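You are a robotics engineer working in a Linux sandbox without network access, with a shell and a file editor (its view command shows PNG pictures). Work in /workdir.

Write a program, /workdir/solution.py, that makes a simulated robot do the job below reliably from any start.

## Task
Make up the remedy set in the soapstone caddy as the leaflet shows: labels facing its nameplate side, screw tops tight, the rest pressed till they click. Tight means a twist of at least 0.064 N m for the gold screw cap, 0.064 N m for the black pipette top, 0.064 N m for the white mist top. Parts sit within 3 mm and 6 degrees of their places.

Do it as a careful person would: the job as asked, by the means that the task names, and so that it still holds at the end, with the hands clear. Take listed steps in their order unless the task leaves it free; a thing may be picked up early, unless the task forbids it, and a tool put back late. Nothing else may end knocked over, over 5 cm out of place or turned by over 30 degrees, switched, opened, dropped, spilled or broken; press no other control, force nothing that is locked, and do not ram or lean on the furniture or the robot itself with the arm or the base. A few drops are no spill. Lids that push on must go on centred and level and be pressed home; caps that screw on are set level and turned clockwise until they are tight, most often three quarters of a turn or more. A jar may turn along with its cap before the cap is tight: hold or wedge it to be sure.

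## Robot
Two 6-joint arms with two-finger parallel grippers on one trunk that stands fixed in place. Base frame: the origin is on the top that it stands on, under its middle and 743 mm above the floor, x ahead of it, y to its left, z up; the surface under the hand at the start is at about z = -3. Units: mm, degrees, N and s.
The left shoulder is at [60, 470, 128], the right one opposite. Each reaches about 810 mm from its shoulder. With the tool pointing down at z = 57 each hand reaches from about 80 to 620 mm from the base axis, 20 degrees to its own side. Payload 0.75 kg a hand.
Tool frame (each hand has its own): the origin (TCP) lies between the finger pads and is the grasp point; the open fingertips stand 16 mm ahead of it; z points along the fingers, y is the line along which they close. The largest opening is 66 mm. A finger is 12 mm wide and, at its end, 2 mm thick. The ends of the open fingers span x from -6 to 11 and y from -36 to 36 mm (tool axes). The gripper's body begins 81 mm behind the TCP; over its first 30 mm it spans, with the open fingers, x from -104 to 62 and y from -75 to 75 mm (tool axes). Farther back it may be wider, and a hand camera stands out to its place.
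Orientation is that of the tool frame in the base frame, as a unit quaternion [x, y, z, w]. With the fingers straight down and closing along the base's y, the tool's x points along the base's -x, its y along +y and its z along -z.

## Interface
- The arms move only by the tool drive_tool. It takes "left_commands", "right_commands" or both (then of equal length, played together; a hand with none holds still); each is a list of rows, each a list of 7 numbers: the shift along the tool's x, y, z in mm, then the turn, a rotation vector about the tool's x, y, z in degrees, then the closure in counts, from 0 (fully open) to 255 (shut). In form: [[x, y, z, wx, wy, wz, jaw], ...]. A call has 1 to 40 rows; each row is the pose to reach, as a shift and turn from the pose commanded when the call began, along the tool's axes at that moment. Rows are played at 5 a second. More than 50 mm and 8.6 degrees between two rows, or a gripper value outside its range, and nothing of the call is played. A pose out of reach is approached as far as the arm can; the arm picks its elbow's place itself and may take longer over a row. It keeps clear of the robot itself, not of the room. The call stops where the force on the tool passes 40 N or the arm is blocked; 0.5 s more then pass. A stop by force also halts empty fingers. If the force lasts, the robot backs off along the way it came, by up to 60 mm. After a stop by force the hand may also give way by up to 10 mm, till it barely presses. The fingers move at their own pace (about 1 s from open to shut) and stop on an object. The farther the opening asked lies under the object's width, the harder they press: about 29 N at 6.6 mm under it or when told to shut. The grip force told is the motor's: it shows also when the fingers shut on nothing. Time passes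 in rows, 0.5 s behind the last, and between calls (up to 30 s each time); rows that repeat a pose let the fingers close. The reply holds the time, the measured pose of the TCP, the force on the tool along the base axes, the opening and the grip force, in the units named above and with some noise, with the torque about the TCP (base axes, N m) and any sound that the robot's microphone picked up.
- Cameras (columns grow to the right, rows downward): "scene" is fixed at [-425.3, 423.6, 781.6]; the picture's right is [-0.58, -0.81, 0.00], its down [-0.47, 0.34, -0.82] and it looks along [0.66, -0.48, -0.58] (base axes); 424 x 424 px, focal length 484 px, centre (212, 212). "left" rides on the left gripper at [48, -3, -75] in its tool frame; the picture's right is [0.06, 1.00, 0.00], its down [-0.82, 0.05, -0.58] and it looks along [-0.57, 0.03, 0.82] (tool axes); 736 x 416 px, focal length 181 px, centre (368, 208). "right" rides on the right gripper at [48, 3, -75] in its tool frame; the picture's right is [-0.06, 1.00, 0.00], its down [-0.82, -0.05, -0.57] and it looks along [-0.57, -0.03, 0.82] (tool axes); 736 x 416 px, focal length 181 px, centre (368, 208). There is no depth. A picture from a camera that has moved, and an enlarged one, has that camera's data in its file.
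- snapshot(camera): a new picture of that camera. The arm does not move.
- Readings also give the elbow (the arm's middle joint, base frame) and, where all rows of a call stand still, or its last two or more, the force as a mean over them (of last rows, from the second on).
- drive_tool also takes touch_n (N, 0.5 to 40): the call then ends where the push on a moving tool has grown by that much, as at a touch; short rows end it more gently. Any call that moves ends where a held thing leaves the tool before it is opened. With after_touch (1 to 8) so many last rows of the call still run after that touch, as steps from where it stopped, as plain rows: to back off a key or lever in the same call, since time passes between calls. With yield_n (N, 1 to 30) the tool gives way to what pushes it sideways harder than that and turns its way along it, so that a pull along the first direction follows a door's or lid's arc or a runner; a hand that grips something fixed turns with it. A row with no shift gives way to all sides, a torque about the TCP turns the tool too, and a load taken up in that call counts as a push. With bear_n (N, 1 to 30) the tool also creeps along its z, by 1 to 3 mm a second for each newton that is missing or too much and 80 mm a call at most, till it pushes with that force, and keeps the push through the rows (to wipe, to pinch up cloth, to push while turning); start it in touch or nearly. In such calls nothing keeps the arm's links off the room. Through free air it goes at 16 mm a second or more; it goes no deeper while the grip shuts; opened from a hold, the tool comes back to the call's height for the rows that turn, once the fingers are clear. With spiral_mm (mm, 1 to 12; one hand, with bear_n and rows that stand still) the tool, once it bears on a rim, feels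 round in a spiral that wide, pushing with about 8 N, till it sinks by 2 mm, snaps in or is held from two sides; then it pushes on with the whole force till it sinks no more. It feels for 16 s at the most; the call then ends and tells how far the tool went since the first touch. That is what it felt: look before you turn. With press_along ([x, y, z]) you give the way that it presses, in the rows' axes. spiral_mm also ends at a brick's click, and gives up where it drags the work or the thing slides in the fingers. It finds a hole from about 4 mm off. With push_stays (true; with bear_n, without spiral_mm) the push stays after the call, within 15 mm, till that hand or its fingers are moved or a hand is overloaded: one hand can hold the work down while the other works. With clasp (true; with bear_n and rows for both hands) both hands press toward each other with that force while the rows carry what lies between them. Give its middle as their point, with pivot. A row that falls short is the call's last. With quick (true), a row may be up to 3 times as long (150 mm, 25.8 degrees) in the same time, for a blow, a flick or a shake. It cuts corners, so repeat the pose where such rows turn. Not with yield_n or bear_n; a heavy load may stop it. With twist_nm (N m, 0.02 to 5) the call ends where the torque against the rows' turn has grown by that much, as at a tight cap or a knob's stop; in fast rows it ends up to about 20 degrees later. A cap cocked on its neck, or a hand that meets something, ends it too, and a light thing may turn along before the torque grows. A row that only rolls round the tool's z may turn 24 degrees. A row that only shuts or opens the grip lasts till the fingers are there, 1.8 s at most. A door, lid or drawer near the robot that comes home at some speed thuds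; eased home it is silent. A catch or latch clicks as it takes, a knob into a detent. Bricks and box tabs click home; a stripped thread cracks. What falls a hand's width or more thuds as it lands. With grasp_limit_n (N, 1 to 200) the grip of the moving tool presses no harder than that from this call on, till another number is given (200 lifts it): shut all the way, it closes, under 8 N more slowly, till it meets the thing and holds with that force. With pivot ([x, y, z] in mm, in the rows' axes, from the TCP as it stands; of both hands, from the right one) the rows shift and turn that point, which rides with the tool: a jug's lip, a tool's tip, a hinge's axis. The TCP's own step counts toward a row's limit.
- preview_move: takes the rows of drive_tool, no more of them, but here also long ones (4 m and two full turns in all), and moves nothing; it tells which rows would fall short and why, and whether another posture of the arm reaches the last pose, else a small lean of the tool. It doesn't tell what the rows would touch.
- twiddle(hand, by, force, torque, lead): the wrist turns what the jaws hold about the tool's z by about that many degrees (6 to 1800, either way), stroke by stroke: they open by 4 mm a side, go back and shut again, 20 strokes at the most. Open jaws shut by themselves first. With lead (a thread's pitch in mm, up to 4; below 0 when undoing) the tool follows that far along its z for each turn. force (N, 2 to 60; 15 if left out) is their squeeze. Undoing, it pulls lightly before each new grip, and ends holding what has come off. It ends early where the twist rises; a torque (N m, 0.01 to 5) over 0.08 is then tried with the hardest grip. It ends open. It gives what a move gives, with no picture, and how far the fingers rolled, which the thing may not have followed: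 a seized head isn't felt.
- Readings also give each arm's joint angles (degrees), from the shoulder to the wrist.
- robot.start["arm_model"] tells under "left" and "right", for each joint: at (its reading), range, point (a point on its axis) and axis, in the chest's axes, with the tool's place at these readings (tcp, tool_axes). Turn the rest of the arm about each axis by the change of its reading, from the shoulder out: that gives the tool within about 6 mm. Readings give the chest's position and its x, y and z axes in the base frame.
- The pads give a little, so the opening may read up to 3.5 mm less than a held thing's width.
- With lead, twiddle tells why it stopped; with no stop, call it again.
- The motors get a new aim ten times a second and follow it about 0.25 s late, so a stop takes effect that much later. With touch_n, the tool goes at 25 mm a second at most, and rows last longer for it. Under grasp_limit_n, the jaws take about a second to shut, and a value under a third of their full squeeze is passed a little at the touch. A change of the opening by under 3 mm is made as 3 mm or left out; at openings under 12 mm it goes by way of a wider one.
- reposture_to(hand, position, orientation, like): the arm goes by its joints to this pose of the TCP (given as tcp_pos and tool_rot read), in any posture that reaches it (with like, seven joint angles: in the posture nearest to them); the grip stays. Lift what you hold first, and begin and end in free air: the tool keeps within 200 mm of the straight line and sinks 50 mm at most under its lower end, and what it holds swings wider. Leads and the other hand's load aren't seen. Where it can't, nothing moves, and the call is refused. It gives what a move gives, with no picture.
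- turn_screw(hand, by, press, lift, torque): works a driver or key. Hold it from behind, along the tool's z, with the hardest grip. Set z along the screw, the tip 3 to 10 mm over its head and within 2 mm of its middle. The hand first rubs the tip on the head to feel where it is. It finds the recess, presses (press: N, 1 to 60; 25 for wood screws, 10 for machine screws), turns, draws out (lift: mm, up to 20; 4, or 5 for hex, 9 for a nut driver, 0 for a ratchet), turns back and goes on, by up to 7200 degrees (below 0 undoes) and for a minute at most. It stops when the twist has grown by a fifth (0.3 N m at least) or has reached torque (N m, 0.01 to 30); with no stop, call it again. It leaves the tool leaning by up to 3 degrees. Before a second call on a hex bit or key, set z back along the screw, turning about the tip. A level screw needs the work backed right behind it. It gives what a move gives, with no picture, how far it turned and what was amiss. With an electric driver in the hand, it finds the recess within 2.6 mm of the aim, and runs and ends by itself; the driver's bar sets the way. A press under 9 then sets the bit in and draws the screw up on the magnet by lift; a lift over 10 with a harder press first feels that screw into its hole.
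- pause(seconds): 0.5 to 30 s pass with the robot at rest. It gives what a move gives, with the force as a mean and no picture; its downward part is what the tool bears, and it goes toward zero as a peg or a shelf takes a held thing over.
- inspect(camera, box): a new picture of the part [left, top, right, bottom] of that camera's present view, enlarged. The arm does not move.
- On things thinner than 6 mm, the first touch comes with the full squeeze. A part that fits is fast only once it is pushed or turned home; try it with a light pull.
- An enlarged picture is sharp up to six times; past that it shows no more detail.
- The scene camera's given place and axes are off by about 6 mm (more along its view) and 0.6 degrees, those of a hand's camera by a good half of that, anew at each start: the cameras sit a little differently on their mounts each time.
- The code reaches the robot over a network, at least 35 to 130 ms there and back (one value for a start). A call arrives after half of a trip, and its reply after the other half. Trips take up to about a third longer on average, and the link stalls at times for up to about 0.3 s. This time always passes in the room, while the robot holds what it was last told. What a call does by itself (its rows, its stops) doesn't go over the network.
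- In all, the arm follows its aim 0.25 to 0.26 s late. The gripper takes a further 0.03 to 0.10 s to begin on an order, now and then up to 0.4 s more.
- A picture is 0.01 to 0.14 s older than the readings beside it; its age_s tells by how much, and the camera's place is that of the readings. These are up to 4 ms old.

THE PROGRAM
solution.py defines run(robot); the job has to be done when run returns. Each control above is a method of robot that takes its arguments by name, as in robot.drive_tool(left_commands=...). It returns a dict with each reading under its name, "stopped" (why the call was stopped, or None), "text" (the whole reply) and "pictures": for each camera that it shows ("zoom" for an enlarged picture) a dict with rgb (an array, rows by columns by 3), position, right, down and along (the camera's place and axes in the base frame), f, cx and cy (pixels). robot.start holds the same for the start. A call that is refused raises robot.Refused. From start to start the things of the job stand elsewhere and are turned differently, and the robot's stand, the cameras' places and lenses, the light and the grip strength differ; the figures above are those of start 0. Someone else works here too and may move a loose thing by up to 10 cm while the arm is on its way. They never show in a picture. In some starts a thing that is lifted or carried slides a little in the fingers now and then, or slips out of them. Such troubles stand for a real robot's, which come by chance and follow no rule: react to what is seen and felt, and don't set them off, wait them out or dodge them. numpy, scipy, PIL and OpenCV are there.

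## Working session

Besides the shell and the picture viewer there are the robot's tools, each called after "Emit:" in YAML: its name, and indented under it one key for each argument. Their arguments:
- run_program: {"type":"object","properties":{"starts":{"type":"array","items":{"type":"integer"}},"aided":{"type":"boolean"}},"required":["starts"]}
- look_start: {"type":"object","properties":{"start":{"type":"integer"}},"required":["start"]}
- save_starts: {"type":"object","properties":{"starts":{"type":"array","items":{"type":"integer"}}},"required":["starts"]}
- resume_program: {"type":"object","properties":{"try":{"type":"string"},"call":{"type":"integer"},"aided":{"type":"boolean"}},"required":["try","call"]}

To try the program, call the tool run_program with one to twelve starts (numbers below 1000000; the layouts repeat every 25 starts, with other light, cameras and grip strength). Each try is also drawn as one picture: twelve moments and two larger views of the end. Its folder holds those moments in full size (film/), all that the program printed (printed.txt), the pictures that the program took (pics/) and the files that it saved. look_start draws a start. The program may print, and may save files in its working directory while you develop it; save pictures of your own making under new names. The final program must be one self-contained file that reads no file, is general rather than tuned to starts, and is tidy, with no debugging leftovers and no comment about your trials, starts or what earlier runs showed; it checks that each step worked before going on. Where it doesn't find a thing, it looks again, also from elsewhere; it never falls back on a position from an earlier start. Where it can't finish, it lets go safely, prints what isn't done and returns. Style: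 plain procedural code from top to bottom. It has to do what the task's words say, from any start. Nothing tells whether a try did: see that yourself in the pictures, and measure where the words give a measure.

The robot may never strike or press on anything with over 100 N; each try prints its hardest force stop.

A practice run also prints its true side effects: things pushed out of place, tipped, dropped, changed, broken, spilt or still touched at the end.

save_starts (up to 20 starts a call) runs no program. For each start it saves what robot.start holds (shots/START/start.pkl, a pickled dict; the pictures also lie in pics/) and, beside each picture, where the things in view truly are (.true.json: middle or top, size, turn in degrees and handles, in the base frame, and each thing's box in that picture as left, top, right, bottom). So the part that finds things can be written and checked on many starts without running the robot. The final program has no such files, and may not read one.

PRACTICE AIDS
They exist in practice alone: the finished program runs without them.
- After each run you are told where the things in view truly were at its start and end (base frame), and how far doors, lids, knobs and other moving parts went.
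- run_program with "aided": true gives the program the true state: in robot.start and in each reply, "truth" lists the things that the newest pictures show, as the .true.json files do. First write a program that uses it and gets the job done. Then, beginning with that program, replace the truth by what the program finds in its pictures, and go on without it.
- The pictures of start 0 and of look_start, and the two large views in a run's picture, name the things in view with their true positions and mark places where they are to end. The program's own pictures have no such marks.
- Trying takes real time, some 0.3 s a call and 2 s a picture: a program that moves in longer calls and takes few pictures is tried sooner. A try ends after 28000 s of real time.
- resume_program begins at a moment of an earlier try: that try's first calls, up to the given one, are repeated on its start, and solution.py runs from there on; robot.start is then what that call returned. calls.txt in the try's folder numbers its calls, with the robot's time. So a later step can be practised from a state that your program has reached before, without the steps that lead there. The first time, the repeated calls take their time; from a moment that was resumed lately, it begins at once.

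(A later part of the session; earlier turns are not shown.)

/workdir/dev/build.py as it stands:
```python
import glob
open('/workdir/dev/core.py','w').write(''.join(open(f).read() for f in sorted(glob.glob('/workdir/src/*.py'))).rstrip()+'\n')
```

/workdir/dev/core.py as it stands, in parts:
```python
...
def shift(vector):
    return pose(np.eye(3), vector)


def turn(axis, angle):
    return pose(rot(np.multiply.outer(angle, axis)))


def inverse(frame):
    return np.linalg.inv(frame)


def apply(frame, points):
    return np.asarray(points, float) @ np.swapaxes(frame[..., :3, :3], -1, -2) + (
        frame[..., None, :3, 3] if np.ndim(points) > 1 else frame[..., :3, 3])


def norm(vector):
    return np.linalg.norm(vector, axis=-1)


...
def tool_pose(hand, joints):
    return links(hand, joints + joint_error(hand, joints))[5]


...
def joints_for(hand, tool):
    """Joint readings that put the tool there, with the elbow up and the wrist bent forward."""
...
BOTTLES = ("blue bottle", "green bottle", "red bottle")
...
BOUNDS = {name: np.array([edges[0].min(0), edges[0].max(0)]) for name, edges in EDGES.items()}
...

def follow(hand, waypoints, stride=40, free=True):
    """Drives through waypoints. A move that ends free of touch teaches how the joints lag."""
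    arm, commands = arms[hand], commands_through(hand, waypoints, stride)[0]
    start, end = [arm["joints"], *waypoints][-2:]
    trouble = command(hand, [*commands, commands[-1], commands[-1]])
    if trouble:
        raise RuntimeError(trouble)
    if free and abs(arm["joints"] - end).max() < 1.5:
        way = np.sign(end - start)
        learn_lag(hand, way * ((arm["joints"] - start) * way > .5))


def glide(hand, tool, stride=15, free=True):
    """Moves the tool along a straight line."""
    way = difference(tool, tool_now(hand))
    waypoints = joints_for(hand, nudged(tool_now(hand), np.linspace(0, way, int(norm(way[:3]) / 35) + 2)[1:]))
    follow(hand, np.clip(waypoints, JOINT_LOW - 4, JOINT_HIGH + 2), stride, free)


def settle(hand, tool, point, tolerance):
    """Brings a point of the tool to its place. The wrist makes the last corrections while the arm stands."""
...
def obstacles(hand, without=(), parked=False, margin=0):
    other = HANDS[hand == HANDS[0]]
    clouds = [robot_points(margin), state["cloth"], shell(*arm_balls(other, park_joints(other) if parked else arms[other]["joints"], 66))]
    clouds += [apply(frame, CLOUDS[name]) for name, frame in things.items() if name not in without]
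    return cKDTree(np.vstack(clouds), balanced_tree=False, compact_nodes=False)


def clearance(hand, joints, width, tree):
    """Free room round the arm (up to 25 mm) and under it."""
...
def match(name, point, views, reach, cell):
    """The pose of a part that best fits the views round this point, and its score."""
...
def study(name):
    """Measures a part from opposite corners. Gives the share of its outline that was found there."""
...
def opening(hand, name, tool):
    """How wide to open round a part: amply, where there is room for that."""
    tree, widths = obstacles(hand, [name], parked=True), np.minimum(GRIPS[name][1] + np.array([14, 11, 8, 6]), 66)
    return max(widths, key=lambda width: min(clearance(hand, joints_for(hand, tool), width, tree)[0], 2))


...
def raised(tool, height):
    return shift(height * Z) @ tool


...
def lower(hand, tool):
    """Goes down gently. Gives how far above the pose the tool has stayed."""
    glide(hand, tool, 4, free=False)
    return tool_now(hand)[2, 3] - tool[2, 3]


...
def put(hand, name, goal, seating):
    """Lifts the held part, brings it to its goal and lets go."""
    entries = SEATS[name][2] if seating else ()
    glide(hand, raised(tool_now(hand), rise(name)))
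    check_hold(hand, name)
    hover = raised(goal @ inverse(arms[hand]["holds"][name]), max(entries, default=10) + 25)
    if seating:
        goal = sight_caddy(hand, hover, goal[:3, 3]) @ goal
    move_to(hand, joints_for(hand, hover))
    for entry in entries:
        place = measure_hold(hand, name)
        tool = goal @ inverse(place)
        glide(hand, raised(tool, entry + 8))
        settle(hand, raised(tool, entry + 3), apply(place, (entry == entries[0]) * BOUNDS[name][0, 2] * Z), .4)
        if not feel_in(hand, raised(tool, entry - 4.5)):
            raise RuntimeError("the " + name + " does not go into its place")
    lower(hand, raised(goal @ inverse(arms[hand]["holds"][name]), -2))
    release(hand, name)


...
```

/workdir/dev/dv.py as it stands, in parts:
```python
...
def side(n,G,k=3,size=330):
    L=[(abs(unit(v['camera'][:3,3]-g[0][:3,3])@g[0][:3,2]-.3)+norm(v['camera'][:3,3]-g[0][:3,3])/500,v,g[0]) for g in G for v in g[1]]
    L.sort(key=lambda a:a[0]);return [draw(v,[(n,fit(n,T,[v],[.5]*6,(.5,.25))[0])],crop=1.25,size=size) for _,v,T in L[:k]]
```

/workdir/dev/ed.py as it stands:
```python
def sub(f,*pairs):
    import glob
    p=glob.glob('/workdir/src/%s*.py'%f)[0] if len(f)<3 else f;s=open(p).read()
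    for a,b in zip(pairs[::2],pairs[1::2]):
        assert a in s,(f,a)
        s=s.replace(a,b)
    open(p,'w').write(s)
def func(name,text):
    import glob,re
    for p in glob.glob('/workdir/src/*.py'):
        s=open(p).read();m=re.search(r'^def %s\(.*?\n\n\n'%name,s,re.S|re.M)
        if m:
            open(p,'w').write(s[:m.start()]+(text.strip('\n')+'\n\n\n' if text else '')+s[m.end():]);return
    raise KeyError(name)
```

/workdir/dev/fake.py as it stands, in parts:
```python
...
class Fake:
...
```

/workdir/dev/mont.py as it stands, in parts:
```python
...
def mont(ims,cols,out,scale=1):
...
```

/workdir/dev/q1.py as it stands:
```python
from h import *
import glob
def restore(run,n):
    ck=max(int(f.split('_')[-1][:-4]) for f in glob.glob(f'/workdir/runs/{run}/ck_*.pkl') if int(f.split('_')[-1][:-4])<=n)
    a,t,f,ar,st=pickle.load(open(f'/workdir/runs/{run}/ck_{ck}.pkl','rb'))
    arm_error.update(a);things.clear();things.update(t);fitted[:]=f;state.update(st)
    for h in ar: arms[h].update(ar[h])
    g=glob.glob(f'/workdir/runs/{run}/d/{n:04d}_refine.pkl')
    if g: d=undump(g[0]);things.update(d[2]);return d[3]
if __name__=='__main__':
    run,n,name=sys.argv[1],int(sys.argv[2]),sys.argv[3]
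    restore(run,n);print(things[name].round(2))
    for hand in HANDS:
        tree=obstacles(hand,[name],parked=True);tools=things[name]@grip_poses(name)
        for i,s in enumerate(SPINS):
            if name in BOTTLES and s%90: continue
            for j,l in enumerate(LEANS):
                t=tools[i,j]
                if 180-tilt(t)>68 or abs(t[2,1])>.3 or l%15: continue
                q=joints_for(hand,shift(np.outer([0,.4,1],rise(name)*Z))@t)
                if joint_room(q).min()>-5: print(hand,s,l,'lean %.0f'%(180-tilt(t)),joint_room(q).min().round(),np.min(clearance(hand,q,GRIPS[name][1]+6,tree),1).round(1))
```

```bash
cd /workdir; awk '$1>=205 && $1<=400' runs/036_start114/log.txt | cut -c1-200; ls runs/036_start114/o | awk -F_ '$1>=270 && $1<=350' | tr '\n' ' '
```

```text
207   settle [0.33 0.62 2.92] [ 0.4 -0.1  0.2]
208   jaw 0 29.4 32.9 [431.4  -6.3  49.2] t169.7
212   fit sight_caddy 0.62 [ 0.   1.5 -0.4 -0.  -0.  -0.1]
215   fit measure_hold 0.52 [ 0.   0.  -0.2 -0.2 -0.7  0. ]
215   fit measure_hold 0.52 [ 0.   0.1 -0.5 -0.3 -0.9 -0.1]
230   settle [ 0.49 -0.12  0.15] [-0.1 -0.1  0.1]
231   lower [ 1.   0.6  3.   0.3 -0.2 -0.1] [0.9, 2.7, 5.7]
233   lower [-0.8 -0.3 -0.4  0.   0.1 -0.2] [-8.0, -11.1, -2.2]
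234   lower [ 0.2  0.1  2.7  0.2  0.  -0. ] [1.2, 3.5, 3.6]
235   jaw 44 44.2 0.0 [312.4 -65.8  61.5] t170.2
244   fit height_over_seat 0.68 [-0.1  0.   0.   0.1 -0.   0.1]
244   fit height_over_seat 0.63 [ 0.2 -0.4 -0.6 -0.  -0.1  0.1]
244   fit height_over_seat 0.47 [ 0.7 -0.4 -2.  -0.3 -0.3  0.5]
244 SEAT green bottle -0.5 [ 0.7 -0.4 -0.5 -0.3 -0.3  0.5] true (array([-36.1,   0.1,  28. ]), 0.0, 0)
244 INSTALLED green bottle True cpu 45
244 CHECKPOINT red bottle
254   refine ['red bottle'] 0.34 [255.  270.8  14.2] t90.0 true ([206.0, 310.0, 13.0], 174.0, 90)
262   refine ['red bottle'] 0.18 [255.3 270.9  14. ] t89.8 true ([206.0, 310.0, 13.0], 174.0, 90)
274   find red bottle [238.8 307.6  13.1] t89.1
282   refine ['red bottle'] 0.67 [205.7 310.8  14.9] t90.5 true ([206.0, 310.0, 13.0], 174.0, 90)
283 plan red bottle left stage [234. -15.  14.] leans 0.0 0.0
286   fit approach 0.62 [-0.9 -0.6 -0.6 -0.  -0.3 -0.4]
290   settle [-0.57  0.51  0.27] [0.2 0.2 0.1]
291   jaw 0 29.4 33.1 [208.4 310.4  20.4] t179.4
295   lower [ 0.8 -1.7  2.  -0.1 -0.1 -0.2] [0.6, -4.5, 6.7]
296   jaw 44 44.2 0.0 [204.3 -17.7  21.9] t179.8
307   refine ['red bottle'] 0.55 [200.7 -17.6  12.9] t90.2 true ([200.0, -18.0, 13.0], 180.0, 90)
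308 plan red bottle right direct [ 309. -128.   10.] leans 40.0 50.0
311   fit approach 0.52 [ 0.3 -0.3  0.3  0.1  0.2  0.1]
313   settle [0.11 0.2  0.13] [-0.1  0.  -0.1]
314   jaw 0 29.1 33.1 [190.4 -17.1  18.8] t140.1
318   fit sight_caddy 0.63 [-0.4 -0.6 -0.2  0.  -0.1  0. ]
321   fit measure_hold 0.38 [-0.   0.  -0.2  0.   1.2 -0. ]
321   fit measure_hold 0.46 [-1.   0.  -3.5  0.2 -1.  -0.3]
336   settle [ 0.66 -0.68 -0.38] [ 0.2 -0.4  0.5]
337   lower [ 1.3  0.8  6.   0.7  0.  -0.4] [0.0, -5.6, 13.6]
339   lower [ 1.7  1.6  5.9  0.8 -0.1 -0.5] [1.2, -2.7, 11.0]
341   lower [ 1.8  1.3  5.8  1.  -0.1 -0.1] [-0.3, -1.3, 13.4]
343   lower [ 1.9  1.7  5.8  0.9 -0.1 -0.3] [0.1, -0.2, 9.5]
345   lower [ 2.9  1.7  6.1  1.2 -0.1 -0.5] [3.6, -2.6, 12.4]
345 PRINT With the red bottle: the red bottle does not go into its place
349   lower [-0.1 -0.6  0.4 -0.2  0.2  0.2] [-0.7, 4.0, 4.6]
350   jaw 44 44.2 0.1 [189.9 -17.6  18.9] t140.4
364   fit find_caddy 0.59 [ 0.   0.   0.1 -0.1 -0.2  0. ]
372   refine ['red bottle'] 0.56 [201.  -17.7  13.1] t90.5 true ([200.0, -17.0, 13.0], 180.0, 90)
373 plan red bottle right direct [ 309. -128.   10.] leans 41.0 50.0
376   fit approach 0.51 [ 0.6 -0.1  0.   0.2  0.3  0.1]
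378   settle [ 0.68 -0.16 -0.52] [-0.1  0.  -0.1]
379   jaw 0 29.4 32.6 [191.5 -17.5  18.7] t139.9
383   fit sight_caddy 0.63 [-0.2  0.1  0.2  0.1 -0.1 -0.1]
386   fit measure_hold 0.58 [ 0.1 -0.2 -0.1 -0.2 -0.1  0.1]
386   fit measure_hold 0.47 [-0.5  0.1 -2.7  0.1 -1.7 -0.4]
391   settle [-0.18  0.19 -0.34] [0.  0.3 0.4]
392   lower [ 1.2  0.7  1.9  0.4 -0.1  0. ] [0.2, -3.7, 7.8]
393   lower [ 1.4  4.3 16.3  2.1 -0.9  0.2] [-6.5, -8.0, 23.6]
394   jaw 44 44.2 0.2 [ 310.1 -130.7   59.8] t128.5
0282_refine_redbottle.jpg 0286_approach.jpg 0307_refine_redbottle.jpg 0311_approach.jpg 0318_sight_caddy.jpg 0321_measure_hold.jpg 
```

```bash
cd /workdir; awk '$1>=394 && $1<=425' runs/036_start114/log.txt | cut -c1-200; cd dev; cat mont.py; python3 -c "
from mont import mont
import cv2
R='/workdir/runs/036_start114/o/'
mont([cv2.imread(R+f) for f in ('0311_approach.jpg','0321_measure_hold.jpg','0386_measure_hold.jpg','0383_sight_caddy.jpg')],4,'/workdir/v/a.jpg')"
```

```text
394   jaw 44 44.2 0.2 [ 310.1 -130.7   59.8] t128.5
403   fit height_over_seat 0.63 [ 0.4  0.2  0.2  0.2 -0.1  0.1]
403   fit height_over_seat 0.62 [ 0.5  0.2 -0.9  0.  -0.1  0.1]
403   fit height_over_seat 0.55 [ 0.1  0.2 -1.5  0.3 -0.6 -2.5]
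403 SEAT red bottle -0.0 [ 0.1  0.2 -0.   0.3 -0.6 -2.5] true (array([24. ,  0.3, 28. ]), 0.0, 0)
403 INSTALLED red bottle True cpu 62
403 CHECKPOINT tin
413   refine ['tin'] 0.75 [335.  163.6  20.7] t0.6 true ([335.0, 162.0, 18.0], -90.0, 0)
414 plan tin left stage [200.   0.  -1.] leans 1.0 0.0
417   fit approach 0.71 [-0.2  0.2 -0.1  0.2  0.2 -0. ]
420   settle [-0.37  0.09  0.26] [-0.1  0.1  0.3]
421   jaw 0 48.6 33.7 [336.6 161.6  35.9] t179.5
425   lower [ 0.5 -1.   2.  -0.1 -0.2  0.1] [2.6, -8.2, 12.1]
import sys,cv2,numpy as np
def mont(ims,cols,out,scale=1):
    ims=[cv2.imread(i) if isinstance(i,str) else i for i in ims]
    if scale!=1: ims=[cv2.resize(i,None,fx=scale,fy=scale,interpolation=cv2.INTER_CUBIC if scale>1 else cv2.INTER_AREA) for i in ims]
    h=max(i.shape[0] for i in ims);w=max(i.shape[1] for i in ims)
    rows=(len(ims)+cols-1)//cols
    M=np.zeros((rows*h,cols*w,3),np.uint8)
    for k,i in enumerate(ims):
        M[k//cols*h:k//cols*h+i.shape[0],k%cols*w:k%cols*w+i.shape[1]]=i
    cv2.imwrite(out,M)
if __name__=='__main__':
    mont(sys.argv[4:],int(sys.argv[2]),sys.argv[1],float(sys.argv[3]))
```

```bash
cd /workdir/dev; cat > /tmp/t1.py <<'EOF'
import sys; sys.path.insert(0,'/workdir/dev')
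from fake import *
restore('036_start110',299)
f=Fake();state['robot']=f
for k in HANDS: f.q[k]=arms[k]['joints']
def cmd(hand,c,**o):
    c=np.array(c);tree=obstacles(hand,margin=22)
    print(hand,arms[hand]['joints'].round())
    for i,q in enumerate(c): print(i+1,q.round(),tool_pose(hand,q)[:3,3].round(),np.round(clearance(hand,q,66,tree)))
    raise SystemExit
core.command=cmd
core.study('roller')
EOF
python3 /tmp/t1.py
```

```text
right [ 75.  22.  88. -37.  92.  61.]
1 [ 75.  22.  87. -37.  92.  61.] [ 281. -137.  137.] [ 25. 108.]
2 [ 71.  22.  86. -34.  93.  63.] [ 293. -147.  138.] [ 25. 109.]
3 [ 67.  22.  84. -31.  95.  64.] [ 305. -156.  139.] [ 25. 111.]
4 [ 64.  22.  82. -27.  96.  66.] [ 316. -165.  140.] [ 25. 113.]
5 [ 60.  23.  80. -24.  97.  68.] [ 327. -174.  142.] [ 25. 116.]
6 [ 56.  23.  79. -20.  98.  69.] [ 338. -182.  144.] [ 25. 119.]
7 [ 53.  23.  77. -17.  99.  71.] [ 349. -191.  148.] [ 25. 123.]
8 [ 49.  23.  75. -14. 100.  73.] [ 360. -200.  152.] [ 25. 128.]
9 [ 45.  24.  73. -10. 101.  75.] [ 371. -209.  156.] [ 25. 134.]
10 [ 42.  24.  72.  -7. 102.  76.] [ 382. -219.  162.] [ 25. 140.]
11 [ 38.  24.  70.  -4. 104.  78.] [ 393. -229.  168.] [ 25. 146.]
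12 [ 34.  24.  68.  -0. 105.  80.] [ 404. -240.  175.] [ 25. 154.]
13 [ 31.  25.  66.   3. 106.  81.] [ 414. -251.  182.] [ 25. 162.]
14 [ 27.  25.  65.   7. 107.  83.] [ 425. -263.  190.] [ 25. 170.]
15 [ 23.  25.  63.  10. 108.  85.] [ 436. -276.  199.] [ 25. 179.]
16 [ 20.  25.  61.  13. 109.  87.] [ 446. -290.  208.] [ 25. 189.]
17 [ 16.  26.  59.  17. 110.  88.] [ 455. -305.  218.] [ 25. 199.]
18 [ 12.  26.  58.  20. 111.  90.] [ 464. -321.  228.] [ 25. 210.]
19 [  9.  26.  56.  24. 112.  92.] [ 472. -338.  239.] [ 25. 222.]
20 [  9.  26.  56.  23. 112.  92.] [ 471. -337.  237.] [ 25. 219.]
21 [  9.  31.  56.  23. 112.  92.] [ 478. -336.  204.] [ 25. 184.]
22 [  9.  35.  56.  23. 112.  92.] [ 483. -336.  171.] [ 25. 149.]
23 [  9.  39.  56.  23. 112.  92.] [ 485. -336.  137.] [ 25. 113.]
24 [  9.  44.  56.  23. 112.  92.] [ 484. -336.  104.] [25. 78.]
25 [  9.  48.  56.  23. 112.  92.] [ 481. -336.   70.] [25. 43.]
26 [  9.  48.  56.  23. 112.  92.] [ 481. -336.   70.] [25. 43.]
27 [  9.  48.  56.  23. 112.  92.] [ 481. -336.   70.] [25. 43.]
```

View /workdir/v/a.jpg

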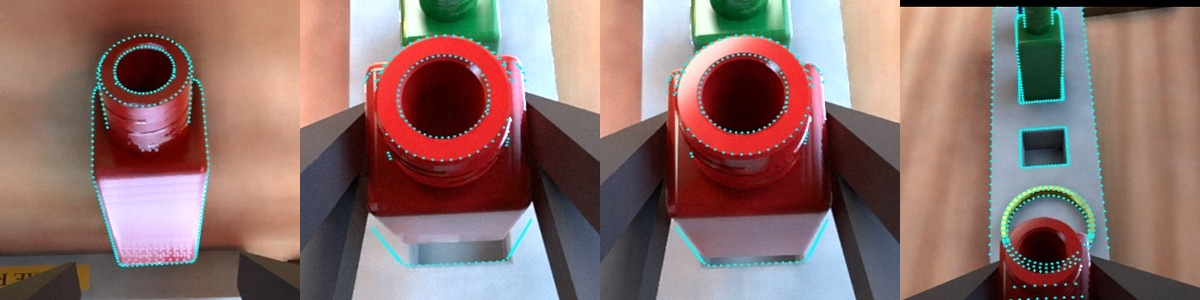

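```bash
cd /workdir/dev; cat > holds.py <<'EOF'
import sys,glob,re,numpy as np
for d in sorted(sum([glob.glob('/workdir/runs/%s_start*'%r) for r in sys.argv[1:]],[])):
    L=open(d+'/log.txt').read().split('\n');name=None
    for i,l in enumerate(L):
        m=re.match(r'\d+ plan (.*?) (left|right) .*leans (.*)',l)
        if m: name=m[1];lean=m[3]
        if 'measure_hold' in l and 'measure_hold' in L[i+1] and l.split()[0]==L[i+1].split()[0]:
            a,b=[np.array(re.findall(r'-?\d+\.\d*',x),float) for x in (l,L[i+1])]
            low=[]
            for x in L[i+2:]:
                if ' lower ' in x: low.append(float(re.findall(r'-?\d+\.\d*',x)[2]))
                elif 'settle' not in x: break
            if (b[0]>a[0]+.06 and (np.linalg.norm(b[1:4])>1.5 or abs(b[5])>3)) or len(low)>3 or (low and low[-1]>6 and 'bottle' in name): print(d[-7:],l.split()[0],name,lean,a[0],b[0],b[1:],low)
EOF
python3 holds.py 036 034 028
```

```text
tart100 794 pipette 40.0 50.0 0.51 0.61 [-2.3  0.1  0.9 -0.2 -0.5 -0.2] [-0.6]
tart106 425 red bottle 1.0 0.0 0.28 0.33 [ 1.2 -0.4  3.   0.7  2.2 -0.4] [0.8, 8.4]
tart106 541 roller 44.0 45.0 0.53 0.63 [ 1.1  0.1 -1.3  0.2  0.8  0.2] [0.5, 6.6]
tart106 1202 dust cap 0.0 0.0 0.53 0.61 [-0.   0.1  1.7  0.2 -0.1 -0. ] [0.4]
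tart111 599 roller 24.0 65.0 0.52 0.67 [0.9 0.4 1.5 0.1 1.7 0.2] [-0.4, 4.9]
tart100 391 roller 44.0 45.0 0.49 0.6 [ 1.   0.1 -2.6  0.1 -0.6  0.1] [0.4, 5.6]
tart103 360 roller 30.0 60.0 0.57 0.65 [ 0.8  0.2 -2.6 -0.1  1.3 -0.1] [-0.4, 5.5]
tart105 349 roller 23.0 65.0 0.56 0.69 [ 0.2  0.2 -2.   0.1  0.7  0.2] [4.0, -0.5, 5.2]
tart107 148 blue bottle 0.0 0.0 0.48 0.57 [ 0.6  0.1  3.5 -0.3  0.1  0.1] [0.5, 2.8]
tart108 272 red bottle 40.0 50.0 0.4 0.7 [ 1.   0.2  3.7 -0.3 -2.  -0.1] [-0.6, 2.4]
tart108 347 tin 0.0 0.0 0.29 0.7 [-0.4  0.2  4.4 -0.   1.5 -0.1] [0.0, 2.6]
tart109 353 roller 37.0 55.0 0.56 0.68 [ 1.5  0.1 -1.2 -0.1  0.7 -0.1] [-0.6, 5.0]
tart110 342 roller 34.0 55.0 0.52 0.62 [ 1.   0.3 -1.6 -0.1  0.3 -0.2] [4.0, 0.1, 4.5]
tart114 321 red bottle 40.0 50.0 0.38 0.46 [-1.   0.  -3.5  0.2 -1.  -0.3] [6.0, 5.9, 5.8, 5.8, 6.1]
tart114 386 red bottle 41.0 50.0 0.58 0.47 [-0.5  0.1 -2.7  0.1 -1.7 -0.4] [1.9, 16.3]
tart121 207 green bottle 40.0 50.0 0.59 0.69 [-0.2  0.1 -1.5 -0.1  2.4 -0. ] [-1.8, 2.7]
tart121 395 roller 44.0 45.0 0.54 0.61 [ 1.2 -0.1 -1.5 -0.1  0.3 -0.1] [0.1, 5.5]
```

```bash
cd /workdir/dev; grep "gold cap" ../runs/034_start106/log.txt | cut -c1-160 | head; cat > /tmp/e2.py <<'EOF'
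import sys; sys.path.insert(0,'/workdir/dev')
from ed import *
func('feel_in','''
def feel_in(hand, tool, point, depth):
    """Lowers a part this deep into an opening. Where it stands on the rim, it is jiggled, and then tried a little to each side."""
    ring = turn(Z, np.arange(0, 360, 45))[:, :3, 0]
    for aim in shift([0 * X, *1.8 * ring[::2], *3 * ring[1::2]]) @ tool:
        glide(hand, raised(aim, 8), free=False)
        settle(hand, raised(aim, 3), point, .4)
        for radius in (0, 1.5, 3):
            if radius:
                follow(hand, joints_for(hand, shift(radius * ring) @ raised(aim, -depth)), free=False)
            if lower(hand, raised(aim, -depth)) < 2.5:
                return True
    return False
''')
sub('j_','''        tool = goal @ inverse(place)
        glide(hand, raised(tool, entry + 8))
        settle(hand, raised(tool, entry + 3), apply(place, (entry == entries[0]) * BOUNDS[name][0, 2] * Z), .4)
        if not feel_in(hand, raised(tool, entry - 4.5)):
''','''        tip = apply(place, (entry == entries[0]) * BOUNDS[name][0, 2] * Z)
        if not feel_in(hand, raised(goal @ inverse(place), entry), tip, 7 if name in BOTTLES else 4.5):
''')
sub('e_','def follow(hand, waypoints, stride=40, free=True)','def follow(hand, waypoints, stride=32, free=True)')
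EOF
python3 /tmp/e2.py; python3 build.py; python3 fake.py ../runs/036_start110
```

```text
124   find gold cap [678.1 162.2  43. ] t92.5
593 CHECKPOINT gold cap
603   refine ['gold cap'] 0.12 [676.2 163.2  21.4] t87.0 true ([348.0, -442.0, 16.0], 44.0, 90)
615   find gold cap [650.3 -56.7  37. ] t87.9
665   find gold cap [ 364.2 -444.    23.8] t100.2
673   refine ['gold cap'] 0.58 [ 347.2 -441.9   17.5] t89.5 true ([348.0, -442.0, 16.0], 44.0, 90)
674 plan gold cap right direct [313.  -5.  60.] leans 30.0 60.0
710 SEAT gold cap 4.1 [ 1.1  0.5  4.1  0.3 -0.7  0.7] true (array([-95.9,   1. ,  69. ]), -90.0, 0)
771 SCREW gold cap False 53 7 5 6 5 7 5 -4 8 0 5 4 7 med 0.05
779 SEAT gold cap 1.4 [ 1.   0.3  1.4  0.3 -0.6 -1.1] true (array([-95.9,   1. ,  66. ]), -47.0, 0)
036_start110 |blue l0/0 |gree l10/9 |red  r9/9 |tin r25/24 |roll r34/54 |gold r29/59 |pipe r~9/5 l44/45 |mist r0/0 |dust r0/0 |lid r0/0
```

```bash
cd /workdir/dev; python3 - <<'EOF'
from ed import *
sub('j_','glide(hand, raised(aim, 8), free=False)','glide(hand, raised(aim, 8))')
EOF
python3 build.py; python3 -c "import core"; cat ../solution.py; free -m; sort -k2 -n /tmp/mon.txt | tail -2
```

```text
import sys; sys.path.insert(0,'/workdir/dev')
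from h import *
def run(robot):
    full(robot)
               total        used        free      shared  buff/cache   available
Mem:            3984         377        3497          13         363        3606
Swap:              0           0           0
08:05:56 3151 42 10.08
08:06:26 3163 42 10.38
```

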